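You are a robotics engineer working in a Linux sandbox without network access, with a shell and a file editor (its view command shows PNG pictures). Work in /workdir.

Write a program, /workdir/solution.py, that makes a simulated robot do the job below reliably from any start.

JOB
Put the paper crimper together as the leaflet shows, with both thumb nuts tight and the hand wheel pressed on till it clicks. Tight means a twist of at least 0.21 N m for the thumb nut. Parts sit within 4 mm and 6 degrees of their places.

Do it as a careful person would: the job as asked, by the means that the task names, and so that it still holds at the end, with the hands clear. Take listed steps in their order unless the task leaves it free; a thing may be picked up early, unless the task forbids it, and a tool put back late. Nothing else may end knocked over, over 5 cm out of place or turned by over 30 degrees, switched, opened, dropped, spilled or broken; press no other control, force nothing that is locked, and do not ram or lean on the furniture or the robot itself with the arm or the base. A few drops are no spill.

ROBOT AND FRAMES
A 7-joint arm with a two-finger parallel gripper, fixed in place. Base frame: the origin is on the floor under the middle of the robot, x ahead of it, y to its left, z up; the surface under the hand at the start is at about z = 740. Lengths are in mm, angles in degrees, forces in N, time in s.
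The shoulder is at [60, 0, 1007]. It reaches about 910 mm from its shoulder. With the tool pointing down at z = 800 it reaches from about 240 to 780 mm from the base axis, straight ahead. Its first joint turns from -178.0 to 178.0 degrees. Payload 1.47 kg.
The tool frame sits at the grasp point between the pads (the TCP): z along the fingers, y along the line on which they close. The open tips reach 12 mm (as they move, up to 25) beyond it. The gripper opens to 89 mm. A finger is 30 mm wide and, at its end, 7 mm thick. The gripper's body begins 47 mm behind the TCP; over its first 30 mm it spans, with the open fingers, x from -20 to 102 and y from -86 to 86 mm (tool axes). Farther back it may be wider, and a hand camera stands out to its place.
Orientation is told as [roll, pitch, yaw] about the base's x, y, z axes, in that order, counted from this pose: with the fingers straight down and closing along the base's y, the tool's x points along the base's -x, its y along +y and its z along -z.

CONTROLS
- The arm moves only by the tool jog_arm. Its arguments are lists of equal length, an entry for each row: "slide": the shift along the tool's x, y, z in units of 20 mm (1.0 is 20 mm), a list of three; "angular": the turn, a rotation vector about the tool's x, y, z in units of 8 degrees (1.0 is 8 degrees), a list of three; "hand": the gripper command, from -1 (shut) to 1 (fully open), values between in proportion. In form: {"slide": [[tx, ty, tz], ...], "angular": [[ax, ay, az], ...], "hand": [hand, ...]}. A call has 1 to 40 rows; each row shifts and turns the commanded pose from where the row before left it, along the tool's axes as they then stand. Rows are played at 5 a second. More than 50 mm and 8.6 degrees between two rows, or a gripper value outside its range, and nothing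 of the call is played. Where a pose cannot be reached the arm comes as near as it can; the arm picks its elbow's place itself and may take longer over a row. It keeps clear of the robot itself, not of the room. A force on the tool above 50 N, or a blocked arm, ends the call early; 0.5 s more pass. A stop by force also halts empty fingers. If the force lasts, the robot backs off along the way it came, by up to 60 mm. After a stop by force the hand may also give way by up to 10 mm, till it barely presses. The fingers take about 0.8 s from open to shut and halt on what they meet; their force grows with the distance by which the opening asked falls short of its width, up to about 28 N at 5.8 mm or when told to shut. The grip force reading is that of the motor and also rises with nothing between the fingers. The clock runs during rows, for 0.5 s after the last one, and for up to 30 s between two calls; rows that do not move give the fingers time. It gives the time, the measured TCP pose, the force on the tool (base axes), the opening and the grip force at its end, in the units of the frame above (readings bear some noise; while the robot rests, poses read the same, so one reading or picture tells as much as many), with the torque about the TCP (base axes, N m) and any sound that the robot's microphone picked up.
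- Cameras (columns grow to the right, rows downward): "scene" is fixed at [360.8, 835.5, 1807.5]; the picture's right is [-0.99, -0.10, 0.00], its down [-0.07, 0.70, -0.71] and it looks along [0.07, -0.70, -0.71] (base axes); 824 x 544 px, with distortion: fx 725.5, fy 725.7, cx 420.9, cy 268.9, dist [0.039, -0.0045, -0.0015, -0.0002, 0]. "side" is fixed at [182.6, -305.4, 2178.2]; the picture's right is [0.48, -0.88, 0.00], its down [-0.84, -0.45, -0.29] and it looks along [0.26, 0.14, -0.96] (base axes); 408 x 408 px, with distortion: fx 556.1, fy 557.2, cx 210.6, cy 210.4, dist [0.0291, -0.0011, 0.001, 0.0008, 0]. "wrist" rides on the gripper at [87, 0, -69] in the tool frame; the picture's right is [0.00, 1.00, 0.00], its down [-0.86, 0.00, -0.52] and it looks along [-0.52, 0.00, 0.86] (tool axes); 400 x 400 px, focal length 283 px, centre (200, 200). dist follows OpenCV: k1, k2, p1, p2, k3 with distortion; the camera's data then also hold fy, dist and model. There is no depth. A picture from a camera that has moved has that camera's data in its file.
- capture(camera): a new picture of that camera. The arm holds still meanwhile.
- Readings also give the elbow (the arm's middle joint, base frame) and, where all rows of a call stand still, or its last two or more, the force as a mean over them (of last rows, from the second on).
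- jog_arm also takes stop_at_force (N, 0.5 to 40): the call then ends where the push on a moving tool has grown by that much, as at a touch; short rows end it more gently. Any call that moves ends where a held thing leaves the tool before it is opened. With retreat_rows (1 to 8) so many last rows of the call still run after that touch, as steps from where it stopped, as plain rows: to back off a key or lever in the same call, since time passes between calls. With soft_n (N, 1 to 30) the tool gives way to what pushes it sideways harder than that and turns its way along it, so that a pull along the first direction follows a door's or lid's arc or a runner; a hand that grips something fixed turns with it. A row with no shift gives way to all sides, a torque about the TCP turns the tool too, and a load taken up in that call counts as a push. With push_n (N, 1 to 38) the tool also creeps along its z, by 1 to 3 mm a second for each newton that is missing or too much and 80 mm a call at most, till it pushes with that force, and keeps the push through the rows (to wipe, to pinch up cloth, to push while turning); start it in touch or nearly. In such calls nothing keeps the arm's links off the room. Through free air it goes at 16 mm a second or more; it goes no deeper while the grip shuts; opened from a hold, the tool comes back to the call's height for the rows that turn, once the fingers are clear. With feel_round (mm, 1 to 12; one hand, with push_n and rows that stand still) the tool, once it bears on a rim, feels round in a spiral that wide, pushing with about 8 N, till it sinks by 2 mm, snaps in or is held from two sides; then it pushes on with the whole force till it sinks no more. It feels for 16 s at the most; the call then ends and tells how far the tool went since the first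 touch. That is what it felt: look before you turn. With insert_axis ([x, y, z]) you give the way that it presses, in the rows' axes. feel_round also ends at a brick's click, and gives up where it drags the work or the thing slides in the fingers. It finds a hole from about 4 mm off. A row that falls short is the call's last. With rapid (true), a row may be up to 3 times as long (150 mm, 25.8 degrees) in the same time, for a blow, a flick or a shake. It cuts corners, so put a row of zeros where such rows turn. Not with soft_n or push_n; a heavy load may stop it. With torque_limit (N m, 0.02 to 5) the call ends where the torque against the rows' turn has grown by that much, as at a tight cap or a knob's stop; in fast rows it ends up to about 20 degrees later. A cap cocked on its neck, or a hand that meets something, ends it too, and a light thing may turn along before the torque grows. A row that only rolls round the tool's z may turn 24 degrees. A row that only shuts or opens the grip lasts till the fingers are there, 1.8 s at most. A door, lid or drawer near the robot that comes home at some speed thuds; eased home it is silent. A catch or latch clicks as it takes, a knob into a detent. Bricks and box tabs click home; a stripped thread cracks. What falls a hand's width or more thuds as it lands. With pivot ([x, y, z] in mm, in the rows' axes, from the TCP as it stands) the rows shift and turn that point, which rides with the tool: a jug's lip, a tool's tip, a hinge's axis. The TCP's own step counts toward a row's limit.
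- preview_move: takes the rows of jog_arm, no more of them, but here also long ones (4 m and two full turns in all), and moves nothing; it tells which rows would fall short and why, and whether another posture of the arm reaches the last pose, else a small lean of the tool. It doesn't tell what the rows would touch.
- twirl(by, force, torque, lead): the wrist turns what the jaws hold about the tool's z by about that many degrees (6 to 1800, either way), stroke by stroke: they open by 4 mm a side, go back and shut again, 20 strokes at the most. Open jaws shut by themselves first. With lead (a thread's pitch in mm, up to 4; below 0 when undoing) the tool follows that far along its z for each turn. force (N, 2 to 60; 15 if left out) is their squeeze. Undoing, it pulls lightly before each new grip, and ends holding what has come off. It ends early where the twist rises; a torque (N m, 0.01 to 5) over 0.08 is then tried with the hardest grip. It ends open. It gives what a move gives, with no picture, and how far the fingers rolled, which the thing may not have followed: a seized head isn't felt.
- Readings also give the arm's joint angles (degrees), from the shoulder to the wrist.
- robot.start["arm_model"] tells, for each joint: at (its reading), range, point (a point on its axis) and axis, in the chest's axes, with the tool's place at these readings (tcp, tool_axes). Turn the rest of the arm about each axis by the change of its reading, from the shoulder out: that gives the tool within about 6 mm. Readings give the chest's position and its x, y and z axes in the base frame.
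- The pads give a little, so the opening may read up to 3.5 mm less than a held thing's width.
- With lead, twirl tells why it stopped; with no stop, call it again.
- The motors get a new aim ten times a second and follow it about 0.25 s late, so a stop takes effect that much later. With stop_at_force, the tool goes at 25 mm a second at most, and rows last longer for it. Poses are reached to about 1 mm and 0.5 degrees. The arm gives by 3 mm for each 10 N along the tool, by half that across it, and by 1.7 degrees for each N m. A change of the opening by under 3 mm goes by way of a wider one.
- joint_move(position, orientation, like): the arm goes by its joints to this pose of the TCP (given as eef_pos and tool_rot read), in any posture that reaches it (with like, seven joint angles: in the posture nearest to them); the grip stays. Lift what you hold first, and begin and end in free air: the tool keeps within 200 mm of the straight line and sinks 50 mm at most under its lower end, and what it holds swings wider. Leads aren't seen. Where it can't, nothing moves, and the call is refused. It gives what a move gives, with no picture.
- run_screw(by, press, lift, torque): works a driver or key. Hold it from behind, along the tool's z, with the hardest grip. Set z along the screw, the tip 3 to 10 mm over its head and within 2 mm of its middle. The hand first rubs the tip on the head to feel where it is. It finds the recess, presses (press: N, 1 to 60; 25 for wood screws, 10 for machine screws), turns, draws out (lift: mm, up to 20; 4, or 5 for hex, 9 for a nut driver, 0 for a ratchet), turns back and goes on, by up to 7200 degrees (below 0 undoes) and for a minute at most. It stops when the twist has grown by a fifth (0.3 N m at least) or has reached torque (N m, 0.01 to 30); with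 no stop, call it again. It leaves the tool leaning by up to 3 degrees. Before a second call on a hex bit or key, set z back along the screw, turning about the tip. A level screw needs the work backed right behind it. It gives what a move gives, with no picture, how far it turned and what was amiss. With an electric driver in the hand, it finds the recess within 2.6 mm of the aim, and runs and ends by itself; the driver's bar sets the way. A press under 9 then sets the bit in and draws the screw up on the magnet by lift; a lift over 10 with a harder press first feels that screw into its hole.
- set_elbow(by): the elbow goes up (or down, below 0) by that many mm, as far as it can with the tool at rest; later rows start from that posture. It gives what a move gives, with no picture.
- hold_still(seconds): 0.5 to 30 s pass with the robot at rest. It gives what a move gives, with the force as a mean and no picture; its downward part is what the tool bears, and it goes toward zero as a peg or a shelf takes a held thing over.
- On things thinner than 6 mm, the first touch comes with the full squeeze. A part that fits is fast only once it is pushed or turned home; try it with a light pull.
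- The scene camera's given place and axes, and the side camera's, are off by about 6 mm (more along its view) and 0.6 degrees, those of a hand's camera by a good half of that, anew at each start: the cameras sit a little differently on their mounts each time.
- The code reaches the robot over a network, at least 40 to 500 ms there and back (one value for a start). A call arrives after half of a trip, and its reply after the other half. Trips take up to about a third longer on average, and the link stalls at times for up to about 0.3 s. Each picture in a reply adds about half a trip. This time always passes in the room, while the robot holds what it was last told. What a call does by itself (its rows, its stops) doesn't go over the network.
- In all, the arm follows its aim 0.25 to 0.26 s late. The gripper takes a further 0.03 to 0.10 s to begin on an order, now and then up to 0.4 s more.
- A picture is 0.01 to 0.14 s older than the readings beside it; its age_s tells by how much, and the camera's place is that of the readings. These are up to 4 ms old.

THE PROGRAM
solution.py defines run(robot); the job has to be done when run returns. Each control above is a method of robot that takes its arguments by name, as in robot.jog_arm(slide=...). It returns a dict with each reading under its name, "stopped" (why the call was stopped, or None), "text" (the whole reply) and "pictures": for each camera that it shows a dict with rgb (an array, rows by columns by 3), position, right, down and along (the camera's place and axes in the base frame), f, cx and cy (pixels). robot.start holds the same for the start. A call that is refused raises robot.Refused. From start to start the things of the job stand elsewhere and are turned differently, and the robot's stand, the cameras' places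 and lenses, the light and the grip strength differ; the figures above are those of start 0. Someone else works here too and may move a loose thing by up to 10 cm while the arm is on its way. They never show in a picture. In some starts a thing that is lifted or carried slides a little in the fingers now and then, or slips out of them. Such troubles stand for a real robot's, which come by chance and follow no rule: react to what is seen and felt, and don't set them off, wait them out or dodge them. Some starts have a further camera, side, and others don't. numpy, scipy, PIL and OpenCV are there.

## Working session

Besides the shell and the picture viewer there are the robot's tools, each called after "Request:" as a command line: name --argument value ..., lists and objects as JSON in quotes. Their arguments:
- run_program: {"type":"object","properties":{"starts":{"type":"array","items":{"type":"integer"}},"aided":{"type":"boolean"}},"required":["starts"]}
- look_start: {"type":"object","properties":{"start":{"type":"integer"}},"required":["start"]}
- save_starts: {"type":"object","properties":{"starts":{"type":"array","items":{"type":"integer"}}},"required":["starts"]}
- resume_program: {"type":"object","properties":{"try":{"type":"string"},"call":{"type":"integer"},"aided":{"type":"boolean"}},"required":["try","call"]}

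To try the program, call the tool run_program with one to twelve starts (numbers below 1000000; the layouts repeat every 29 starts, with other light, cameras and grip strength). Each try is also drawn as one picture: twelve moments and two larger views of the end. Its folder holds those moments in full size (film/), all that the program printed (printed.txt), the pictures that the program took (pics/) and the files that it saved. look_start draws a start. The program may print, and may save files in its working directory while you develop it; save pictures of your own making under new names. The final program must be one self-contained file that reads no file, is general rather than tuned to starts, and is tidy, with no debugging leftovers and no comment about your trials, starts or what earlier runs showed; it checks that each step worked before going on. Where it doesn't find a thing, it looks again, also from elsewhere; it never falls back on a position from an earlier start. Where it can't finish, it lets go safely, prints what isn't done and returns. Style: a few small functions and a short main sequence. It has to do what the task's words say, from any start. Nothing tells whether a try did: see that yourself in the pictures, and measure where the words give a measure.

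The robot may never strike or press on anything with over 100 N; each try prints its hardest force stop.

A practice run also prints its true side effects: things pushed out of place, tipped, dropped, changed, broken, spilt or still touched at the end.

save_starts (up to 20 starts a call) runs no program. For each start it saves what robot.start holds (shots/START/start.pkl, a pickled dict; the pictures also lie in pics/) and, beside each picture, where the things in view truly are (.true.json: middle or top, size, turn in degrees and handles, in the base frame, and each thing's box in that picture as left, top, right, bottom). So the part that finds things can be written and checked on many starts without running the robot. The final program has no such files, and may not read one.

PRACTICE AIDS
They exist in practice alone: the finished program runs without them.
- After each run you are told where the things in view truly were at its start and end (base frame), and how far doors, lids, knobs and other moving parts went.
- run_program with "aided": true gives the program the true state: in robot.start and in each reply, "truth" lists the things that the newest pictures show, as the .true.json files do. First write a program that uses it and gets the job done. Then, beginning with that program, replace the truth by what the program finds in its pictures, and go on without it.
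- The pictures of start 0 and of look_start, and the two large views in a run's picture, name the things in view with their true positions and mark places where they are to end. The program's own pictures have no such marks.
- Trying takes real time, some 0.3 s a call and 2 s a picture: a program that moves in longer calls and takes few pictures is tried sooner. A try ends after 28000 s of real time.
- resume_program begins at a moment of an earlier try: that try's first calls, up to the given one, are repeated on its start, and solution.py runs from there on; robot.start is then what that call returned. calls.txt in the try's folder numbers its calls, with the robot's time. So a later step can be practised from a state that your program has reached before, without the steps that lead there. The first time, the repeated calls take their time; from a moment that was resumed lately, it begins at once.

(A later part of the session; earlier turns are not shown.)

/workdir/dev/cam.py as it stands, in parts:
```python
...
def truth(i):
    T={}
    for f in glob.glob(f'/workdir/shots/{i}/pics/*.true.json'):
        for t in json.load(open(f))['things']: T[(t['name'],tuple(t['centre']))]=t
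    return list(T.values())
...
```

```bash
cd /workdir && cat src/50_bench.py src/60_work.py; cat dev/build.py dev/harness.py dev/resume.py dev/rv.py
```

```text
# ---------------------------------------------------------------- the bench

HOLD = turn(x=180)      # fingers down, the camera toward +x
LIFT = 55               # the hand comes and goes this far over a part, clear of whatever else lies about
SPARE = 14              # the fingers open this much wider than a part
SURE = .6               # likeness from which a part counts as seen


def looking_down(x, y, height=430):
    return shift(x, y, TABLE + height) @ HOLD @ turn(z=90) @ inv(CAMERA_MOUNT)


class Bench:
    """What is known to be on the table, and the arm's ways round it."""

    def __init__(self, robot):
        self.arm = Arm(robot)
        self.frame = self.wall = self.held = None      # the held part's pose is told in the tool's axes
        self.fixed, self.loose, self.fitted = [], [], []

    @property
    def things(self):
        return self.fixed + self.loose + self.fitted

    def in_hand(self, tool):
        return [Thing(self.held.shape, tool @ self.held.pose)] if self.held else []

    def look(self):
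        return self.arm.look(self.fixed + self.fitted)

    def clearance(self, joints, opening, without=None, laden=True):
        """How far the forearm, the hand and what it holds stay from the things."""
        tool, pivots, _ = self.arm.chain(joints)
        movers = [Thing(hand_shape(round(opening)), tool)] + (self.in_hand(tool) if laden else [])
        forearm = np.linspace(pivots[3], pivots[5], 6)
        return min([gap(mover, thing) for mover in movers for thing in self.things if thing is not without]
                   + [t.shape.distance(apply(inv(t.pose), forearm)).min() - 58 for t in self.fixed] + [30])

    def room(self, tool, opening, without=None, laden=True):
        """The least clearance on the way down to this pose, or -99 if it is out of reach."""
        postures = [self.arm.posture(shift(z=z) @ tool) for z in (0, LIFT)]
        if any(joints is None for joints in postures) or abs(postures[0][6] - postures[1][6]) > 90:
            return -99
        return min(self.clearance(joints, opening, without, laden) for joints in np.linspace(*postures, 3))

    def headroom(self, joints):
        """Like the clearance, but keeping high over the table too."""
        tool = self.arm.chain(joints)[0]
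        movers = [Thing(hand_shape(round(self.arm.opening)), tool)] + self.in_hand(tool)
        lowest = min(apply(mover.pose, mover.shape.corners)[:, 2].min() for mover in movers)
        return min(self.clearance(joints, self.arm.opening), lowest - TABLE - 38)

    def is_clear(self, postures):
        margin = min(12, self.headroom(postures[0]) - 2, self.headroom(postures[-1]) - 2)
        for a, b in pairwise(postures):
            count = int(np.abs((b - a) * [1, 1, 1, 1, .5, .6, .25]).max() / 1.5) + 3
            if any(self.headroom(joints) < margin for joints in np.linspace(a, b, count)[1:-1]):
                return False
        return True

    def travel(self, goal):
        """Takes the tool to the goal by the lowest route that is clear."""
        start = self.arm.tool
        for rise, inward in product((0, 30, 60, 100, 150, 210), (0, .4)):
            level = max(start[2, 3], goal[2, 3]) + rise
            raised = [pose(np.r_[-inward * T[:2, 3] / norm(T[:2, 3]), 1] * (level - T[2, 3])) @ T for T in (start, goal)]
            for over in ([], raised[:1], raised[1:], raised) if rise == 0 else (raised[:1], raised[1:], raised):
                postures = [self.arm.posture(T) for T in (*over, goal)]
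                if all(joints is not None for joints in postures) and self.is_clear([self.arm.joints, *postures]):
                    for T in (*over, goal):
                        self.arm.move(T)
                    return
        raise Unfinished("the arm has no clear way")

    def look_from(self, tool):
        self.travel(tool)
        return self.look()

    def explore(self):
        """Finds the frame, the leaflets and the wall, learns how the camera sits, and finds the parts."""
        for y in (0, 150, -150):
            frame = find_frame(view := self.look_from(looking_down(605, y)))
            if frame is not None and support(view, FRAME, frame) > .25:
                break
        else:
            raise Unfinished("the frame is not to be seen")
        high = [self.look_from(looking_down(605, frame[1, 3] + y)) for y in (240, 60, -120, -290)]
        close = [self.look_from(frame @ turn(z=yaw) @ shift(10, 0, 165) @ HOLD) for yaw in (-90, 0, 90)]
        self.arm.mount, self.frame = calibrate([view] + high + close, frame)
        if min(support(view, FRAME, self.frame) for view in close) < .45:
            raise Unfinished("the frame does not look as it should")
        self.wall = find_wall(high[-1], self.frame)
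        leaflet = find_leaflet(high, self.frame[:3, 3] + (165, 0, 0))
        other = find_leaflet(high[:2], leaflet[:3, 3] + (0, 570, 0))
        self.fixed = [Thing(FRAME, self.frame), Thing(WALL, shift(0, self.wall, TABLE)), Thing(LEAFLET, leaflet)]
        self.fixed += [Thing(LEAFLET, other)] if support(high[0], LEAFLET, other) > .4 else []
        for view in high:
            view.screens += self.fixed
            self.note_parts(view)
        self.survey()

    def missing(self):
        """The kinds of which not every part is accounted for."""
        known = [thing.kind for thing in self.loose + self.fitted + [self.held] if thing]
        return [kind for kind in KINDS if known.count(kind) < kind.count]

    def note_parts(self, view, fallen=False):
        """Adds the missing parts that a view shows."""
        v, u = np.indices(view.rgb.shape[:2])
        x, y, _ = view.on_level(np.c_[u.ravel(), v.ravel()], TABLE).T.reshape(3, *u.shape)
        free = (x > 260) & (x < 1000) & (y > self.wall)
        for thing in view.screens + self.loose:
            free &= ~view.silhouette(thing, 2)
        for part in sorted(find_parts(view, self.missing(), free, fallen), key=lambda part: -part.score):
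            if part.score > SURE and part.kind in self.missing() and all(gap(part, t) > -2 for t in self.loose):
                self.loose.append(part)

    def survey(self):
        """Looks over the table from one place after another till no part is missing."""
        for x, y in product((720, 490), (-290, -60, 170)):
            if self.missing():
                if self.arm.hand < 1:
                    self.arm.open(FULLY_OPEN)
                self.note_parts(self.look_from(looking_down(x, self.frame[1, 3] + y, 380)))

    def recheck(self, part):
        """Looks at a part from close by and corrects its pose; forgets it if it is not there."""
        view = self.look()
        seen = best_part(view, edge_maps(view), part.kind, part.middle[:2], 10)
        if seen and seen.score > SURE - .1:
            twins = [seen.pose @ turn(z=yaw) for yaw in range(0, 360, part.kind.symmetry)]
            part.pose = min(twins, key=lambda T: norm(untwist(inv(part.pose) @ T)[3:]))
            return True
        self.loose.remove(part)
        self.note_parts(view)
        return False

    def still_held(self):
        """Looks how the part sits in the fingers now; forgets it if it is gone."""
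        view, part = self.arm.look(), self.held
        T = fit([view], part.shape, view.tool @ part.pose, IN_FINGERS, view.tool)
        part.pose, part.score = inv(view.tool) @ T, likeness(view, part.kind, T)
        return part.score > .4


# ---------------------------------------------------------------- taking parts up

@dataclass
class Grip:
    pose: np.ndarray    # of the tool, in the part's axes
    width: float
    cost: float = 0


@dataclass
class Step:
    kind: Kind
    seat: np.ndarray    # the part's pose in the frame's axes
    entry: float        # how far short of its seat the part first meets a narrow fit
    offset: float = 0   # where it is held along its x, so that the hand clears the frame


def fitting_grips(step):
    """The grips from straight above with which a part can be fitted."""
    kind = step.kind
    grip = shift(step.offset, 0, kind.tip + tip_reach(kind.width)) @ HOLD
    return [Grip(turn(z=yaw) @ grip, kind.width) for yaw in range(0, 360, 30 if kind is NUT else 180)]


def choose_grip(bench, part, grips):
    """The grip that leaves the hand most room at the least cost, or None."""
    def merit(grip):
        tool = part.pose @ grip.pose
        room = bench.room(tool, grip.width + SPARE, part)
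        return min(room, 15) - grip.cost - abs(heading(tool)) / 60 if room > 2 else -999

    best = max(grips, key=merit)
    return best if merit(best) > -999 else None


def take(bench, part, grip):
    """Grips a part and lifts it; tells whether that worked."""
    arm, expected = bench.arm, part.pose
    arm.open(grip.width + SPARE)
    bench.travel(shift(z=LIFT) @ part.pose @ grip.pose)
    if not bench.recheck(part) or norm(untwist(inv(expected) @ part.pose)) > 10:
        return False
    tool = part.pose @ grip.pose
    arm.move(shift(z=LIFT - 15) @ tool)
    bench.loose.remove(part)
    if not arm.slide(tool[:3, 3] + (0, 0, 1.5), touch=5):
        arm.move(tool)
        arm.open(0)
        if abs(arm.opening - grip.width) < 5:
            error = apply(inv(tool), arm.tool[:3, 3])
            bench.held = Thing(part.shape, shift(-error[0], 0, -error[2]) @ inv(grip.pose), part.kind)
        else:
            arm.open(grip.width + SPARE)
    arm.slide(tool[:3, 3] + (0, 0, LIFT), stride=14)
    return bench.held is not None


def fetch(bench, step):
    """Ends with the step's part in the hand."""
    for _ in range(8):
        parts = [part for part in bench.loose if part.kind is step.kind]
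        if not parts:
            bench.survey()
            continue
        part = min(parts, key=lambda part: norm(part.middle[:2]))
        grip = choose_grip(bench, part, fitting_grips(step))
        if not grip:
            raise Unfinished("no grip")
        if take(bench, part, grip):
            return
    raise Unfinished(f"no {step.kind.name} could be picked up")


# ---------------------------------------------------------------- fitting parts

def nearest_twin(bench, step):
    """The seat, turned as the part's symmetry allows so that the wrist turns least."""
    seats = [bench.frame @ step.seat @ turn(z=yaw) for yaw in range(0, 360, step.kind.symmetry)]
    return min(seats, key=lambda seat: abs(heading(seat @ inv(bench.held.pose))))


def lower(bench, step):
    arm = bench.arm
    seat = nearest_twin(bench, step)
    hover = TABLE + 120 - seat[2, 3]
    bench.travel(shift(z=hover) @ seat @ inv(bench.held.pose))
    bench.still_held()
    goal = seat @ inv(bench.held.pose)
    arm.move(shift(z=step.entry + 8) @ goal)
    arm.move(shift(z=step.entry + 2) @ goal)
    bench.still_held()
    arm.move(shift(z=step.entry - 3) @ goal)
    arm.slide(goal[:3, 3] - (0, 0, 1.5), touch=6)
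    return seat, hover, goal


def put_in(bench, step):
    arm = bench.arm
    seat, hover, goal = lower(bench, step)
    arm.open(step.kind.width + 9)
    bench.held = None
    arm.slide(goal[:3, 3] + (0, 0, max(hover - 25, LIFT)), stride=10)
    view = bench.look()
    T = fit([view], step.kind.shape, seat, np.array([2, 2, 2, 2, 2, 2.]))
    likeness(view, step.kind, T)
    bench.fitted.append(Thing(step.kind.shape, seat, step.kind))


STEPS = [Step(BLOCK, shift(0, 50, 18), 69, 5), Step(BLOCK, shift(0, -50, 18), 69, -5),
         Step(DRIVE, shift(z=26.6) @ turn(z=90), 19),
         Step(BLOCK, shift(0, 50, 46), 41), Step(BLOCK, shift(0, -50, 46), 41),
         Step(ROLLER, shift(z=54.6) @ turn(z=90), 19),
         Step(GUIDE, shift(43, 0, 44), 9, 5), Step(GUIDE, shift(-43, 0, 44), 9, -5),
         Step(BRIDGE, shift(z=75) @ turn(z=90), 20)]


def run(robot):
    bench = Bench(robot)
    bench.explore()
    for step in STEPS:
        fetch(bench, step)
        put_in(bench, step)
import glob,sys
s=''.join(open(f).read() for f in sorted(glob.glob('/workdir/src/*.py'))).rstrip('\n')+'\n'
open('/workdir/dev/sol.py','w').write(s)
for extra in sys.argv[1:]: s+='\n\n'+open(f'/workdir/dev/{extra}.py').read()
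open('/workdir/solution.py','w').write(s)
# ======== dev harness
import time as _time, pickle as _pickle, traceback as _tb
np.set_printoptions(suppress=True, precision=2, linewidth=220, legacy='1.25')
_LOG, _N, _BENCH, _VIEWS = [], [0], [], []
def log(*a):
    with open('log.txt', 'a') as f: print(*a, file=f)
def _p(T):
    e = Rotation.from_matrix(T[:3, :3]).as_euler('xyz', degrees=True); return np.r_[T[:3, 3], e].round(1)
_STATES = {}
def _snap():
    if _BENCH:
        b = _BENCH[0]; L = lambda T: None if T is None else T.tolist()
        nm = lambda t: t.kind.name if t.kind else next(k for k in ('FRAME', 'WALL', 'LEAFLET', 'ROLLER_REST') if globals()[k] is t.shape)
        _STATES[_N[0]] = dict(mount=L(b.arm.mount), frame=L(b.frame), wall=b.wall and float(b.wall), hand=b.arm.hand, aim=L(b.arm.aim), offset=L(b.arm.camera_offset),
            held=b.held and (nm(b.held), L(b.held.pose)), **{k: [(nm(t), L(t.pose)) for t in getattr(b, k)] for k in ('fixed', 'loose', 'fitted')})
def restore(robot):
    s = _STATE; robot.start = dict(robot.start); robot.start.setdefault('arm_model', _MODEL); robot.start['chest position'] = _CHEST
    robot.start['pictures'] = {'wrist': dict(position=[0, 0, 0], right=[1, 0, 0], down=[0, 1, 0], along=[0, 0, 1])}
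    if 'eef_pos' not in robot.start: robot.start.update(robot.hold_still(seconds=.5), pictures=robot.start['pictures'])
    b = Bench(robot); K = {k.name: k for k in KINDS}; A = np.array
    mk = lambda n, T: Thing(K[n].shape, A(T), K[n]) if n in K else Thing(globals()[n], A(T))
    b.arm.mount, b.frame, b.wall, b.arm.hand, b.arm.aim, b.arm.camera_offset = A(s['mount']), A(s['frame']), s['wall'], s['hand'], A(s['aim']), A(s['offset'])
    b.held = s['held'] and mk(*s['held'])
    for k in ('fixed', 'loose', 'fitted'): setattr(b, k, [mk(*t) for t in s[k]])
    return b
class _Robot:
    def __init__(s, r): s.r = r; s.start = r.start; s.Refused = r.Refused
    def __getattr__(s, name):
        def call(**kw):
            _snap(); out = getattr(s.r, name)(**kw); _N[0] += 1
            if name == 'capture': return out
            if name == 'jog_arm':
                d = f"{len(kw['slide'])}x{(np.sum(kw['slide'], 0) * 20).round(1)} w{(kw['hand'][-1] + 1) * 44.45:.0f} " + str({k: v for k, v in kw.items() if k not in ('slide', 'angular', 'hand')} or '')
            elif name == 'joint_move': d = f"err {(np.array(out['eef_pos']) - kw['position']).round(1)}"
            else: d = str(kw)
            known = ('time', 'eef_pos', 'tool_rot', 'force', 'wrist_torque', 'gripper_width', 'grip_force', 'joint angles', 'elbow', 'chest')
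            extra = [l.split('; the commanded')[0] for l in out['text'].split('\n') if l and not l.startswith(known + ('joints allow', 'mean force'))]
            log(f"#{_N[0]} t{out['time']:.0f} {name[:5]} {d} -> {out['eef_pos']} {out['tool_rot']} F{out['force']} w{out['gripper_width']}", *extra, '' if name != 'twirl' else out['wrist_torque'])
            return out
        return call
def _wrap(owner, name, show):
    f = getattr(owner, name) if not isinstance(owner, dict) else owner[name]
    def g(*a, **k):
        t = _time.process_time(); r = f(*a, **k)
        s = show(r, *a, **k)
        if s is not None: log(f'   @{_N[0]} {name}', s)
        return r
    if isinstance(owner, dict): owner[name] = g
    else: setattr(owner, name, g)
def _keep(v, *a, **k):
    b = _BENCH[0]
    _VIEWS.append(dict(n=_N[0], tool=v.tool, mount=v.mount, opening=v.opening, frame=b.frame, f=v.focal,
                       held=b.held and (b.held.kind.name, b.held.pose), fitted=[(t.kind.name, t.pose) for t in b.fitted], loose=[(t.kind and t.kind.name, t.pose) for t in b.loose]))
_wrap(Bench, '__init__', lambda r, b, *a: _BENCH.append(b))
_wrap(Arm, 'look', _keep)
_wrap(Bench, 'explore', lambda r, b: f'mount {untwist(inv(CAMERA_MOUNT) @ b.arm.mount)} frame {_p(b.frame)} wall {b.wall:.0f} leaflets {[_p(t.pose)[[0,1,5]] for t in b.fixed[2:]]}')
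_wrap(Bench, 'note_parts', lambda r, b, *a, **k: ' '.join(f'{t.kind.name.split()[-1]}{t.middle[:2].round().astype(int)}{t.score:.2f}' for t in b.loose if t.kind) + f' MISSING {[k.name for k in b.missing()]}')
_wrap(Bench, 'recheck', lambda r, b, p: f'{r} {p.kind.name} {_p(p.pose)}')
_wrap(Bench, 'still_held', lambda r, b: f'{r} ' + (f'{b.held.kind.name} {untwist(b.held.pose @ HOLD)} {b.held.score:.2f}' if b.held else ''))
_G = globals()
_wrap(_G, 'choose_grip', lambda r, b, p, g: f'{p.kind.name} {_p(p.pose)} -> {r and (_p(p.pose @ r.pose @ FINGERS_DOWN), round(b.room(p.pose @ r.pose, r.width + SPARE, p), 1))}')
_wrap(_G, 'fetch', lambda r, b, s: f'===== {s.kind.name}')
_run = globals().get('experiment', run)
def run(robot):
    try: _run(_Robot(robot))
    except Exception as e:
        log(_tb.format_exc()); print('ERR', repr(e)[:200])
    _snap(); _pickle.dump(_VIEWS, open('views.pkl', 'wb')); _pickle.dump((_STATES, robot.start.get('arm_model'), robot.start.get('chest position')), open('states.pkl', 'wb'))
"""resume.py RUN CALL EXPERIMENT: builds solution.py = sol + experiment + harness + state"""
import sys,pickle,subprocess
run,n,exp=sys.argv[1],int(sys.argv[2]),sys.argv[3]
subprocess.run(['python','/workdir/dev/build.py',exp,'harness'])
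S,model,chest=pickle.load(open(f'/workdir/runs/{run}/states.pkl','rb'))
open('/workdir/solution.py','a').write(f'\n_STATE={S[n]!r}\n_MODEL={model!r}\n_CHEST={chest!r}\n_N[0]={n}\n')
import pickle,glob,sys
from sol import *
import cam
np.set_printoptions(suppress=True,precision=2,linewidth=200,legacy='1.25')
K={k.name:k for k in KINDS}
def load(run):
    """views of a harness run, by call number"""
    d=glob.glob(f'/workdir/runs/{run}')[0]; V=pickle.load(open(d+'/views.pkl','rb'))
    f=sorted(glob.glob(d+'/pics/*_wrist.png'),key=lambda s:int(s.split('/')[-1].split('_')[0]))[-len(V):]; out={}
    for o,p in zip(V,f):
        c=cam.load(p); v=View(c,o['tool'],o['mount'],o['opening']); v.o=o; out[o['n']]=v
    return out
def things(v):
    o=v.o; T=[Thing(K[n].shape,P,K[n]) for n,P in o['fitted']+o['loose'] if n]
    if o['held']: T.append(Thing(K[o['held'][0]].shape,v.tool@o['held'][1],K[o['held'][0]]))
    return T
def draw(v,T=(),scale=2,crop=None):
    im=cv2.resize(v.rgb,None,fx=scale,fy=scale,interpolation=cv2.INTER_CUBIC)
    for t in T:
        try: _,uv,_,_=v.edges(t.shape,t.pose)
        except ValueError: continue
        for p in uv: cv2.circle(im,tuple(np.round(((p+.5)*scale-.5)).astype(int)),0 if scale<3 else 1,(255,0,255),-1)
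    if crop: im=im[int(crop[1]*scale):int(crop[3]*scale),int(crop[0]*scale):int(crop[2]*scale)]
    return im
if __name__=='__main__':
    V=load(sys.argv[1]); ns=[int(a) for a in sys.argv[2].split(',')]; scale=float(sys.argv[3]) if len(sys.argv)>3 else 1
    crop=[int(a) for a in sys.argv[4].split(',')] if len(sys.argv)>4 and sys.argv[4]!='-' else None
    ims=[]
    for n in ns:
        n=min(V,key=lambda k:abs(k-n))
        im=draw(V[n],things(V[n]) if len(sys.argv)>5 else (),scale,crop).copy(); cv2.putText(im,str(n),(3,14),0,.5,(255,0,255),1); ims.append(im)
    cam.sheet(ims,'/workdir/v/a.png',max(1,min(len(ims),1700//ims[0].shape[1])),1,False)
```

View /workdir/start0/pics/000_scene.png

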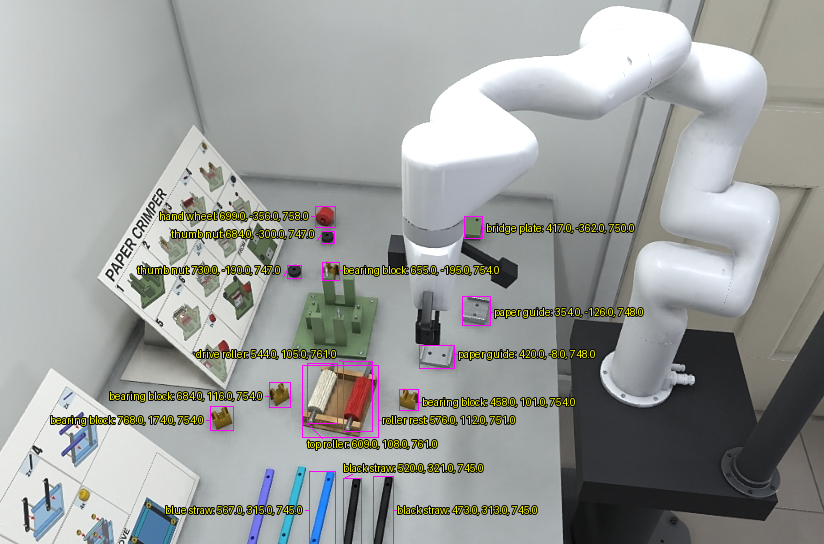

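```bash
cd /workdir && cat dev/e2.py dev/e3.py dev/e4.py; cat runs/011_start3/log.txt | cut -c1-260 | head -80; cat runs/012_start3/log.txt | cut -c1-260 | head -40; cat dev/cam.py; ls shots | head -50; cat shots/22/pics/*scene*.true.json | head -60
```

```text
def experiment(robot):
    bench = restore(robot); arm = bench.arm
    for k in range(3):
        arm.reading = robot.twirl(by=720, force=15, torque=.32, lead=.8)
        if 'rolled: 720' not in arm.reading['text']: break
    log(arm.reading['text'])
    arm.aim = arm.tool; arm.hand = 2 * arm.opening / FULLY_OPEN - 1; bench.held = None
    bench.look()
    arm.slide(arm.tool[:3, 3] + (0, 0, 45), stride=10)
    bench.fitted.append(Thing(NUT.shape, bench.frame @ shift(21, -50, 95), NUT))
    step = Step(NUT, shift(-21, 50, 95), 12)
    fetch(bench, step)
    seat = nearest_twin(bench, step)
    bench.travel(shift(z=25) @ seat @ inv(bench.held.pose))
    bench.look()
    goal = seat @ inv(bench.held.pose)
    log('goal', _p(goal))
    for z in (14, 9):
        arm.move(shift(z=z) @ goal)
    arm.slide(goal[:3, 3], touch=3, stride=1)
    for k in range(3):
        arm.reading = robot.twirl(by=1800, force=15, torque=.32, lead=.8)
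        if 'rolled: 1800' not in arm.reading['text']: break
    arm.aim = arm.tool; arm.hand = 2 * arm.opening / FULLY_OPEN - 1; bench.held = None
    bench.look()
    arm.slide(arm.tool[:3, 3] + (0, 0, 45), stride=10)
    bench.fitted.append(Thing(NUT.shape, seat, NUT))
    wheel = next(p for p in bench.loose if p.kind is WHEEL)
    if heading(wheel.pose) > 0: wheel.pose = wheel.pose @ turn(z=180)
    arm.open(88.9)
    bench.look_from(wheel.pose @ turn(z=180) @ shift(0, 0, 85) @ HOLD)
    bench.look_from(bench.frame @ turn(z=-90) @ shift(90, 0, 110) @ HOLD)
    step = Step(WHEEL, shift(0, -81, 22.6) @ turn(z=-90), 14, 6)
    take(bench, wheel, fitting_grips(step)[0])
    seat = bench.frame @ step.seat
    bench.travel(seat @ shift(x=30, z=10) @ inv(bench.held.pose))
    arm.move(seat @ shift(x=22) @ inv(bench.held.pose))
    bench.still_held()
def experiment(robot):
    bench = restore(robot); arm = bench.arm
    seat = bench.frame @ shift(0, -81, 22.6) @ turn(z=-90)
    for x in (18, 15, 13, 11, 9, 7, 5, 3, 1, -1, -3, -5, -7, -9, -11):
        arm.move(seat @ shift(x=x) @ inv(bench.held.pose))
        log('x', x)
        if arm.force[1] < -32: break
    bench.still_held()
    arm.move(arm.tool @ shift(x=3))
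    arm.move(arm.tool @ shift(x=3))
    arm.open(50)
    arm.slide(arm.tool[:3, 3] + (0, -15, 55), stride=10)
    bench.look()
    bench.held = None
    bench.look_from(bench.frame @ shift(10, -85, 130) @ HOLD)
def experiment(robot):
    bench = restore(robot); arm = bench.arm
    step = STEPS[0]; seat = nearest_twin(bench, step); goal = seat @ inv(bench.held.pose)
    for off, opt in [((1.8, 0), dict(soft_n=2, stop_at_force=8)), ((-2.2, 0), dict(soft_n=2, stop_at_force=8)), ((-1.8, 0), dict(stop_at_force=12)), ((0, 1.5), dict(soft_n=2, stop_at_force=8)),
                     ((0, 1.5), dict(push_n=8, feel_round=3)), ((3.5, -1.5), dict(push_n=8, feel_round=4))]:
        log('---', off, opt)
        arm.move(shift(*off, 71) @ goal)
        if 'push_n' in opt: arm.jog(np.zeros((3, 6)), **opt)
        else: arm.jog([[0, 0, 3, 0, 0, 0]] * 10, **opt)
        log('rel', untwist(arm.tool @ inv(goal) @ pose(goal[:3, 3])) - np.r_[goal[:3, 3], 0, 0, 0])
        arm.aim = arm.tool
        arm.slide(np.r_[arm.tool[:2, 3], goal[2, 3] + 74], stride=4)
        bench.still_held()
#226 t460 twirl {'by': 720, 'force': 15, 'torque': 0.32, 'lead': 0.8} -> [638.6, -209.8, 864.9] [0.1, 0.8, 139.8] F[-0.2, 0.5, -1.2] w40.2 fingers rolled: 203.0 strokes: 4 stopped: the twist at the wrist rose to the torque asked for [-0.01, -0.05, 0.03]
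time: 460.4
eef_pos: [638.6, -209.8, 864.9]
tool_rot: [0.1, 0.8, 139.8]
force: [-0.2, 0.5, -1.2]
mean force: [0.02, -0.07, -0.01]
wrist_torque: [-0.01, -0.05, 0.03]
gripper_width: 40.2
grip_force: 0.1
joint angles: [-12.5, 33.5, -9.3, 88.4, 5.7, 57.9, 16.9]
elbow: [258.7, -51.3, 1221.3]
chest position: [0.1, -0.1, 1007.1]
chest axes: [[1.0, 0.0, 0.0], [0.0, 1.0, 0.0], [0.0, 0.0, 1.0]]
fingers rolled: 203.0
strokes: 4
stopped: the twist at the wrist rose to the torque asked for
#228 t462 jog_a 5x[  0.6   0.1 -45. ] w40  -> [638.5, -210.0, 909.8] [0.1, 0.8, 139.8] F[-0.3, -0.1, -0.1] w40.2 
   @228 choose_grip thumb nut [ 681.9 -279.   740.    -0.    -0.    12.2] -> (array([ 681.9, -279. ,  767.3,   -0. ,    0. ,  162.2]), 9.3)
#229 t464 jog_a 1x[0. 0. 0.] w42  -> [638.6, -209.8, 909.5] [0.1, 0.8, 139.8] F[0.2, -0.5, 0.4] w41.2 
#230 t465 joint err [ 0.4 -0.1  0.4] -> [682.3, -279.1, 909.9] [-0.1, -0.2, 162.3] F[0.2, -0.2, -0.6] w41.2 
#231 t467 joint err [ 0.   0.1 -0.6] -> [681.9, -278.9, 821.7] [0.0, -0.1, 162.2] F[0.4, 0.6, 0.2] w41.2 
   @232 recheck True thumb nut [ 681.7 -278.7  740.    -0.    -0.     9.6]
#233 t468 joint err [0.  0.1 0.1] -> [681.7, -278.6, 807.4] [0.0, 0.1, 159.5] F[0.0, -0.1, 0.1] w41.2 
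#234 t470 jog_a 10x[-0.  -0.  38.5] w42 {'stop_at_force': 5} -> [681.5, -278.2, 768.8] [0.0, 0.1, 159.5] F[0.3, -0.4, 0.6] w41.2 
#235 t471 joint err [-0.5  0.5  0. ] -> [681.2, -278.2, 767.3] [0.0, 0.1, 159.5] F[0.2, 0.8, -0.7] w41.2 
#236 t472 jog_a 1x[0. 0. 0.] w0  -> [681.6, -278.5, 767.5] [0.0, 0.1, 159.5] F[-0.1, -0.6, -0.2] w27.5 
#237 t474 jog_a 4x[  0.   0. -55.] w0  -> [681.5, -278.3, 823.2] [0.0, 0.1, 159.5] F[-0.7, 0.1, -0.2] w27.5 
   @237 fetch ===== thumb nut
#238 t475 joint err [ 0.2  0.1 -0.9] -> [681.7, -278.2, 886.6] [0.0, 0.0, 159.5] F[-0.4, -1.2, -1.0] w27.5 
#239 t477 joint err [-0.2  0.1  0.1] -> [596.6, -109.4, 887.6] [-0.1, 0.0, 179.9] F[0.1, 0.2, -0.1] w27.5 
goal [ 596.8 -109.5  862.5 -180.    -0.     0. ]
#241 t478 joint err [ 0.2  0.1 -0.4] -> [597.0, -109.4, 876.1] [-0.1, 0.1, 179.8] F[0.8, 0.5, 0.1] w27.5 
#242 t478 joint err [ 0.1 -0.2  0.2] -> [596.9, -109.7, 871.7] [-0.1, 0.1, 179.8] F[0.2, -0.5, 0.5] w27.5 
#243 t480 jog_a 10x[-0.  0.  9.] w0 {'stop_at_force': 3} -> [596.5, -109.9, 868.2] [0.0, 0.1, 179.9] F[-0.1, -0.7, 0.1] w27.5 stopped in row 5: the force on the tool changed by as much as was asked 
#244 t542 twirl {'by': 1800, 'force': 15, 'torque': 0.32, 'lead': 0.8} -> [597.6, -110.3, 865.9] [0.6, -0.6, -20.4] F[-0.1, 0.6, 0.7] w41.1 fingers rolled: 1100.0 strokes: 7 [-0.01, -0.01, -0.01]
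#246 t544 jog_a 5x[ -0.5   0.5 -45. ] w41  -> [597.5, -110.1, 910.7] [0.5, -0.6, -20.4] F[-0.3, -0.2, -0.4] w41.1 
#247 t545 jog_a 1x[0. 0. 0.] w89  -> [597.5, -110.1, 910.7] [0.5, -0.6, -20.4] F[0.3, -0.4, 0.6] w89.1 
#248 t552 joint err [0.3 0.4 0.3] -> [581.1, -303.4, 911.0] [0.0, 0.1, -109.0] F[0.1, -0.1, 0.3] w89.1 
#249 t553 joint err [0.4 0.1 0.2] -> [581.2, -303.7, 825.0] [-0.1, 0.1, -109.1] F[-0.6, 0.3, 0.2] w89.1 
#251 t555 joint err [ 0.  -0.7  0.7] -> [581.2, -304.4, 880.7] [0.0, 0.1, -109.1] F[-0.1, -0.3, -0.6] w89.1 
#252 t559 joint err [ 0.2  0.2 -0.2] -> [618.3, -249.3, 879.8] [-0.1, -0.1, 90.0] F[0.4, 0.7, 0.7] w89.1 
#253 t560 joint err [-0.3  0.1  0. ] -> [617.8, -249.4, 850.0] [-0.1, -0.1, 90.1] F[-0.2, 0.1, 0.1] w89.1 
#255 t561 jog_a 1x[0. 0. 0.] w50  -> [617.8, -249.1, 849.8] [-0.1, -0.1, 90.1] F[-0.3, -0.7, -0.6] w49.7 
#256 t563 joint err [0.3 0.4 0.2] -> [579.2, -309.0, 826.3] [0.1, 0.2, 71.0] F[-0.1, 0.1, -0.3] w49.7 
   @257 recheck True hand wheel [ 581.  -304.   739.8   -0.     0.  -109.8]
#258 t565 joint err [ 0.1 -0.5  0.1] -> [579.1, -310.1, 811.2] [0.0, 0.2, 70.2] F[-0.4, -0.8, -1.0] w49.7 
#259 t567 jog_a 10x[ 0.  -0.  38.5] w50 {'stop_at_force': 5} -> [578.7, -309.4, 771.8] [0.0, 0.2, 70.2] F[0.7, 0.8, -0.1] w49.7 
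#260 t568 joint err [-0.2  0.5 -0.4] -> [578.8, -309.1, 770.7] [0.0, 0.2, 70.2] F[-0.1, 0.4, -0.4] w49.7 
#261 t569 jog_a 1x[0. 0. 0.] w0  -> [578.7, -309.0, 770.6] [0.0, 0.2, 70.2] F[0.2, 0.0, -0.6] w36.1 
#262 t571 jog_a 4x[ -0.   0. -55.] w0  -> [578.7, -309.8, 827.1] [0.1, 0.0, 70.2] F[0.6, 0.7, -0.4] w36.1 
#263 t572 joint err [ 0.1 -0.2  0.4] -> [618.2, -276.2, 803.8] [0.1, 0.1, 89.8] F[0.1, 0.2, -0.1] w36.1 
#264 t573 joint err [-0.3 -0.1 -0.3] -> [617.8, -268.1, 793.1] [0.1, 0.1, 90.2] F[-0.3, -0.3, 0.0] w36.1 
   @265 still_held True hand wheel [-6.46 -0.14 30.77 -0.   -0.    0.  ] 0.73
#266 t572 joint err [ 0.3 -0.2  0.1] -> [618.2, -265.1, 793.5] [-0.1, 0.2, 90.0] F[-0.3, -0.3, 0.1] w35.9 
x 18
#267 t572 joint err [-0.2 -0.2  0.3] -> [617.7, -262.1, 793.7] [-0.1, 0.2, 89.9] F[-1.1, 0.6, 0.2] w35.9 
x 15
#268 t573 joint err [ 0.5 -0.1  0.1] -> [618.4, -260.0, 793.5] [-0.1, 0.2, 89.9] F[0.2, -0.3, -0.3] w35.9 
x 13
#269 t574 joint err [ 0.2  0.2 -0.1] -> [618.1, -257.7, 793.3] [-0.1, 0.2, 90.0] F[0.2, -0.5, 0.1] w35.9 
x 11
#270 t575 joint err [ 0.2  0.5 -0.2] -> [618.1, -255.4, 793.2] [-0.1, 0.2, 90.0] F[0.0, -0.7, -0.1] w35.9 
x 9
#271 t576 joint err [ 0.4 -0.1  0.4] -> [618.3, -254.0, 793.8] [-0.1, 0.2, 90.0] F[0.5, 0.7, -1.3] w35.9 
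x 7
#272 t576 joint err [-0.3  0.   0.1] -> [617.6, -251.9, 793.5] [-0.1, 0.2, 90.0] F[0.0, -0.7, -0.9] w35.9 
x 5
#273 t577 joint err [-0.1 -0.1 -0.5] -> [617.8, -250.0, 792.9] [-0.1, 0.2, 89.9] F[0.0, 0.1, 0.2] w35.9 
x 3
#274 t578 joint err [ 0.5  0.  -0.1] -> [618.4, -247.9, 793.3] [-0.1, 0.2, 90.0] F[-0.2, 0.7, -0.5] w35.9 
x 1
#275 t579 joint err [-0.5 -0.3  0.3] -> [617.4, -246.2, 793.7] [-0.1, 0.2, 89.9] F[0.8, 0.2, -0.7] w35.9 
x -1
#276 t580 joint err [-0.1 -0.6  0.1] -> [617.8, -244.5, 793.5] [-0.1, 0.2, 89.9] F[-0.1, -1.8, -1.0] w35.9 
x -3
#277 t580 joint err [-0.2 -2.5  0.2] -> [617.7, -244.4, 793.6] [-0.1, 0.2, 89.7] F[0.1, -4.3, -0.9] w35.9 
x -5
#278 t581 joint err [-0.4 -4.   0. ] -> [617.5, -243.9, 793.4] [0.0, -0.2, 89.4] F[3.5, -7.1, -3.5] w35.9 heard: snap 
x -7
#279 t582 joint err [-0.6 -5.9  0. ] -> [617.3, -243.8, 793.4] [0.1, -0.3, 89.3] F[3.2, -8.9, -3.0] w35.9 
x -9
#280 t582 joint err [-0.7 -7.8  0.1] -> [617.2, -243.7, 793.5] [0.1, -0.2, 89.1] F[4.4, -11.6, -3.7] w35.9 
x -11
   @281 still_held True hand wheel [-6.13 -0.13 30.77 -0.    0.   -0.  ] 0.75
#282 t584 joint err [0.5 0.9 0.1] -> [617.7, -245.8, 793.6] [0.1, -0.1, 89.2] F[-0.6, 0.2, -1.6] w35.9 
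#283 t584 joint err [-0.1  0.6 -0.6] -> [617.6, -248.2, 793.0] [0.1, -0.1, 89.2] F[-0.5, 1.3, -1.0] w35.9 
#284 t585 jog_a 1x[0. 0. 0.] w50  -> [617.9, -249.1, 794.0] [0.1, -0.1, 89.2] F[0.9, -0.6, -0.3] w50.1 
#285 t587 jog_a 6x[ 15.2  -0.4 -55.4] w50  -> [618.0, -264.5, 848.9] [0.1, -0.1, 89.1] F[-0.2, -0.3, -0.5] w50.1 
#287 t588 joint err [ 0.   0.5 -0.9] -> [618.0, -264.0, 869.1] [0.2, -0.1, 89.2] F[0.0, -0.2, -0.5] w50.1 
#288 t591 joint err [0.8 0.4 2.5] -> [628.8, -244.1, 872.5] [-0.2, 0.2, -179.7] F[2.3, 0.5, 3.1] w50.6 
import json,pickle,glob,numpy as np,cv2
from PIL import Image
def load(path):
    c=json.load(open(path.replace('.png','.json')))
    c={k:(np.array(v,float) if isinstance(v,list) else v) for k,v in c.items()}
    c['rgb']=np.array(Image.open(path).convert('RGB')); return c
def axes(c): return np.array([c['right'],c['down'],c['along']],float)
def K(c): return np.array([[c['f'],0,c['cx']],[0,c.get('fy',c['f']),c['cy']],[0,0,1.]])
def D(c): return np.array(c.get('dist',np.zeros(5)),float)
def project(c,P):
    P=np.asarray(P,float).reshape(-1,3); q=(P-c['position'])@axes(c).T
    return cv2.projectPoints(q,np.zeros(3),np.zeros(3),K(c),D(c))[0].reshape(-1,2)
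def rays(c,uv):
    n=cv2.undistortPoints(np.asarray(uv,float).reshape(-1,1,2),K(c),D(c)).reshape(-1,2)
    return np.c_[n,np.ones(len(n))]@axes(c)
def onz(c,uv,z):
    d=rays(c,uv); return c['position']+d*((z-c['position'][2])/d[:,2])[:,None]
def tri(cs,uvs):
    A=np.zeros((3,3));b=np.zeros(3)
    for c,uv in zip(cs,uvs):
        d=rays(c,uv)[0]; d/=np.linalg.norm(d); M=np.eye(3)-np.outer(d,d); A+=M; b+=M@c['position']
    return np.linalg.solve(A,b)
def truth(i):
    T={}
    for f in glob.glob(f'/workdir/shots/{i}/pics/*.true.json'):
        for t in json.load(open(f))['things']: T[(t['name'],tuple(t['centre']))]=t
    return list(T.values())
def sheet(paths,out,cols=4,scale=1.0,label=True):
    ims=[np.array(Image.open(p).convert('RGB')) if isinstance(p,str) else p for p in paths]
    ims=[cv2.resize(i,None,fx=scale,fy=scale,interpolation=cv2.INTER_CUBIC if scale>1 else cv2.INTER_AREA) for i in ims]
    h=max(i.shape[0] for i in ims); w=max(i.shape[1] for i in ims)
    W=np.zeros((h*((len(ims)+cols-1)//cols),w*cols,3),np.uint8)
    for j,i in enumerate(ims):
        i=i.copy()
        if label: cv2.putText(i,paths[j].split('/')[-1][:-4] if isinstance(paths[j],str) else str(j),(3,14),0,0.5,(255,0,255),1)
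        W[(j//cols)*h:(j//cols)*h+i.shape[0],(j%cols)*w:(j%cols)*w+i.shape[1]]=i
    Image.fromarray(W).save(out)
0
1
10
1000
11
12
13
14
15
16
17
18
19
2
20
21
22
23
24
25
26
27
28
29
3
30
31
4
5
5001
58
6
7
8
9
{"time_s": 0.0, "things": [{"name": "bearing block", "centre": [519.0, -110.0, 754.0], "size": [18.0, 28.0, 28.0], "yaw": -63.0, "tilt": 0, "foot_top_z": [740.0, 768.0], "box": [423, 321, 437, 337]}, {"name": "bearing block", "centre": [576.0, -102.0, 754.0], "size": [18.0, 28.0, 28.0], "yaw": 41.0, "tilt": 0, "foot_top_z": [740.0, 768.0], "box": [406, 310, 414, 327]}, {"name": "bearing block", "centre": [584.0, -210.0, 754.0], "size": [18.0, 28.0, 28.0], "yaw": 123.0, "tilt": 0, "foot_top_z": [740.0, 768.0], "box": [431, 286, 444, 300]}, {"name": "bearing block", "centre": [419.0, -41.0, 754.0], "size": [18.0, 28.0, 28.0], "yaw": 151.0, "tilt": 0, "foot_top_z": [740.0, 768.0], "box": [436, 359, 452, 376]}, {"name": "drive roller", "centre": [610.0, 58.0, 761.0], "size": [27.0, 27.0, 144.0], "yaw": 166.0, "tilt": 90, "foot_top_z": [745.0, 777.0], "box": [322, 334, 379, 363]}, {"name": "top roller", "centre": [674.0, 52.0, 761.0], "size": [27.0, 27.0, 124.0], "yaw": 166.0, "tilt": 90, "foot_top_z": [745.0, 777.0], "box": [308, 320, 357, 345]}, {"name": "paper guide", "centre": [605.0, -327.0, 748.0], "size": [56.0, 44.0, 16.0], "yaw": -44.0, "tilt": 0, "foot_top_z": [740.0, 756.0], "box": [452, 258, 471, 278]}, {"name": "paper guide", "centre": [772.0, -476.0, 748.0], "size": [56.0, 44.0, 16.0], "yaw": -57.0, "tilt": 0, "foot_top_z": [740.0, 756.0]}, {"name": "bridge plate", "centre": [653.0, -428.0, 750.0], "size": [120.0, 58.0, 20.0], "yaw": -166.0, "tilt": 0, "foot_top_z": [740.0, 760.0], "box": [453, 227, 497, 252]}, {"name": "thumb nut", "centre": [680.0, -268.0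, 747.0], "size": [28.0, 28.0, 15.0], "yaw": -58.0, "tilt": 0, "foot_top_z": [740.0, 755.0], "box": [421, 260, 429, 271]}, {"name": "thumb nut", "centre": [498.0, -239.0, 747.0], "size": [28.0, 28.0, 15.0], "yaw": -103.0, "tilt": 0, "foot_top_z": [740.0, 755.0], "box": [466, 299, 478, 310]}, {"name": "hand wheel", "centre": [884.0, -291.0, 758.0], "size": [36.0, 36.0, 26.0], "yaw": 128.0, "tilt": 90, "foot_top_z": [740.0, 776.0], "box": [366, 217, 380, 233]}, {"name": "roller rest", "centre": [642.0, 60.0, 751.0], "size": [120.0, 100.0, 23.0], "yaw": -104.0, "tilt": 0, "foot_top_z": [740.0, 763.0], "box": [308, 317, 375, 372]}, {"name": "black straw", "centre": [523.0, 263.0, 745.0], "size": [128.0, 13.0, 11.0], "yaw": -91.0, "tilt": 0, "foot_top_z": [740.0, 751.0], "box": [282, 409, 334, 453]}]}
```

```bash
cd /workdir && ls -ld --time-style=full-iso runs/* | awk '{print $7,$9}'; ls -l --time-style=full-iso runs/007_start{0,1,22}/ | head -30; cd dev; cat t6.py; python - <<'E'
import cam,numpy as np
for i in range(29):
    T=cam.truth(i); s=''
    for t in T:
        c=t['centre']; d=np.hypot(c[0]-60,c[1])
        if d>690 and 'straw' not in t['name']: s+=f" {t['name'].split()[-1]}({c[0]:.0f},{c[1]:.0f},{t['yaw']:.0f})d{d:.0f}"
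    print(i,s)
print({t['name'] for i in range(29) for t in cam.truth(i)})
E
```

```text
17:41:24.946920154 runs/003_start0
17:48:15.786920154 runs/005_start0
17:58:00.690920154 runs/006_start0
17:58:01.206920154 runs/006_start1
18:10:21.710920154 runs/007_start0
18:10:22.162920154 runs/007_start1
18:10:03.114920154 runs/007_start2
18:10:37.094920154 runs/007_start21
18:10:03.346920154 runs/007_start22
18:10:35.818920154 runs/007_start3
18:10:18.810920154 runs/007_start4
18:10:20.690920154 runs/007_start5
18:10:05.098920154 runs/007_start6
18:10:34.942920154 runs/007_start7
18:10:39.402920154 runs/007_start8
18:10:04.778920154 runs/007_start9
18:27:57.526920154 runs/008_start3
18:34:06.714920154 runs/009_start3
18:43:43.894920154 runs/010_start3
18:53:43.218920154 runs/011_start3
18:58:00.846920154 runs/012_start3
19:04:02.642920154 runs/013_start3
runs/007_start0/:
total 4784
-rw-r--r-- 1 agent agent     299 1970-01-01 00:00:00.000000000 +0000 calls.txt
drwxr-xr-x 2 agent agent    4096 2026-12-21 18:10:21.694920154 +0000 film
-rw-r--r-- 1 agent agent 1000376 1970-01-01 00:00:00.000000000 +0000 film.png
drwxr-xr-x 2 agent agent    4096 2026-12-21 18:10:15.417963817 +0000 pics
-rw-r--r-- 1 agent agent       0 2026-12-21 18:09:48.126920154 +0000 printed.txt
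-rw-r--r-- 1 agent agent   29955 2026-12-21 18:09:47.385457954 +0000 solution.py
-rw-r--r-- 1 agent agent 3846335 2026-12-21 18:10:15.495323248 +0000 views.pkl

runs/007_start1/:
total 4836
-rw-r--r-- 1 agent agent     299 1970-01-01 00:00:00.000000000 +0000 calls.txt
drwxr-xr-x 2 agent agent    4096 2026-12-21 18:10:22.122920154 +0000 film
-rw-r--r-- 1 agent agent 1054537 1970-01-01 00:00:00.000000000 +0000 film.png
drwxr-xr-x 2 agent agent    4096 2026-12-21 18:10:16.083852690 +0000 pics
-rw-r--r-- 1 agent agent       0 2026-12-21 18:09:47.950920154 +0000 printed.txt
-rw-r--r-- 1 agent agent   29955 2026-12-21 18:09:47.252823328 +0000 solution.py
-rw-r--r-- 1 agent agent 3846335 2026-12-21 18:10:16.190920154 +0000 views.pkl

runs/007_start22/:
total 4852
-rw-r--r-- 1 agent agent     297 1970-01-01 00:00:00.000000000 +0000 calls.txt
drwxr-xr-x 2 agent agent    4096 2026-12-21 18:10:03.322920154 +0000 film
-rw-r--r-- 1 agent agent 1069494 1970-01-01 00:00:00.000000000 +0000 film.png
drwxr-xr-x 2 agent agent    4096 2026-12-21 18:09:56.893737605 +0000 pics
-rw-r--r-- 1 agent agent       0 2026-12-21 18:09:31.171450378 +0000 printed.txt
-rw-r--r-- 1 agent agent   29955 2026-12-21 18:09:30.451260018 +0000 solution.py
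-rw-r--r-- 1 agent agent 3846335 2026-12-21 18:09:56.986920154 +0000 views.pkl
from t2 import *
cal=pickle.load(open('cal007.pkl','rb'))
def free_pixels(view,fixed,wall,frame):
    v,u=np.indices(view.rgb.shape[:2]); x,y,_=view.on_level(np.c_[u.ravel(),v.ravel()],TABLE).T.reshape(3,*u.shape)
    free=(x>290)&(x<960)&(y>wall+5)&(y<frame[1,3]+400)
    for t in fixed+view.screens[:1]: free&=~view.silhouette(t,2)
    return free
for n in [int(a) for a in sys.argv[1:]] or [0,1,2,3,4,5,6,7,8,9,21,22]:
    vs=views(n); m,F=cal[n]; t0=time.time()
    for v in vs: v.mount=m
    L=find_leaflet(vs[1:5],F[:3,3]+(170,0,0)); L2=find_leaflet(vs[1:3],apply(L,[0,0,0])+(0,550,0)); W=find_wall(vs[4],F)
    fixed=[Thing(FRAME,F),Thing(LEAFLET,L),Thing(LEAFLET,L2)]
    print(n,'L',apply(L,[95,0,0])[:2],round(heading(L),1),'L2',apply(L2,[0,-210,0])[:2],round(heading(L2),1),round(support(vs[1],LEAFLET,L2),2),'W',W,round(time.time()-t0,1))
    found=[];ims=[]
    for v in vs[1:5]:
        v.screens+=fixed
        f=find_parts(v,KINDS,free_pixels(v,fixed,W,F)); found+=f; ims.append(draw(v,f+fixed[1:]))
    cam.sheet(ims,f'../v/s{n}.png',2,1)
    tr=cam.truth(n); acc=[]
    for p in sorted(found,key=lambda p:-p.score):
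        if all(norm(p.middle-q.middle)>25 for q in acc): acc.append(p)
    out=[]
    for k in KINDS:
        s=''
        for p in acc:
            if p.kind is k:
                d=min(norm(np.array(t['centre'][:2])-p.middle[:2]) for t in tr if t['name']==k.name)
                s+=f' {p.score:.2f}'+('' if d<3 else f'(!{d:.0f})')
        out.append(k.name.split()[-1][:3]+s+('' if sum(p.kind is k for p in acc)>=k.count else ' MISSING'))
    print('   ',' | '.join(out),round(time.time()-t0,1))
0  block(768,174,125)d729 nut(684,-300,-6)d692 nut(730,-190,57)d696 wheel(699,-356,81)d731
1  nut(717,-357,-156)d748 wheel(799,-330,66)d809
2  guide(689,-429,82)d761
3  guide(646,-378,-92)d697
4  guide(722,-402,35)d774 guide(728,-182,-161)d692
5  guide(785,-327,85)d795 wheel(746,-244,52)d728
6  guide(716,-260,-21)d706 wheel(754,-420,100)d811
7  nut(721,-212,121)d694 nut(621,-519,3)d764 wheel(610,-443,89)d706
8  block(752,132,-110)d704 guide(632,-503,-146)d762 wheel(790,-415,96)d840
9  guide(824,-353,-153)d842 wheel(709,-281,105)d707
10  nut(577,-460,49)d692 nut(737,-262,-118)d726 wheel(710,-418,63)d773
11  block(719,264,-8)d710 guide(814,-168,173)d772
12  block(697,367,-118)d735
13  block(801,139,-160)d754 nut(675,-347,-41)d706 nut(759,-125,-57)d710 wheel(712,-268,75)d705
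14  block(719,275,58)d714 nut(830,-199,152)d795
15  block(726,-254,-24)d713 block(775,92,-97)d721 guide(776,-48,118)d718 wheel(671,-351,92)d705
16  nut(813,-234,77)d789
17  block(787,-142,17)d741 nut(715,-242,15)d698 nut(797,-6,16)d737 wheel(684,-392,128)d737
18  block(779,141,-66)d733 nut(677,-442,148)d759 wheel(743,-369,63)d776
19  guide(773,-170,-79)d733 nut(807,-295,-142)d803
20  wheel(736,-300,69)d740
21  block(778,69,-155)d721 nut(752,-506,-103)d857 wheel(719,-428,99)d786
22  guide(772,-476,-57)d856 plate(653,-428,-166)d731 wheel(884,-291,128)d874
23  block(774,-108,-164)d722 nut(678,-332,12)d702 nut(765,-42,4)d706 wheel(794,-210,106)d763
24  block(762,198,67)d729 wheel(672,-363,78)d712
25  block(745,105,-41)d693 guide(778,-191,110)d743 nut(742,235,-145)d721
26  block(752,169,-97)d712 block(701,294,-123)d705 nut(866,-224,15)d837
27  guide(584,-477,-121)d709 nut(662,-431,-155)d740 wheel(745,-300,92)d748
28  block(731,-261,-141)d720 nut(790,-441,110)d853
{'bearing block', 'paper guide', 'drive roller', 'bridge plate', 'roller rest', 'blue straw', 'black straw', 'thumb nut', 'wooden bead', 'hand wheel', 'top roller'}
```

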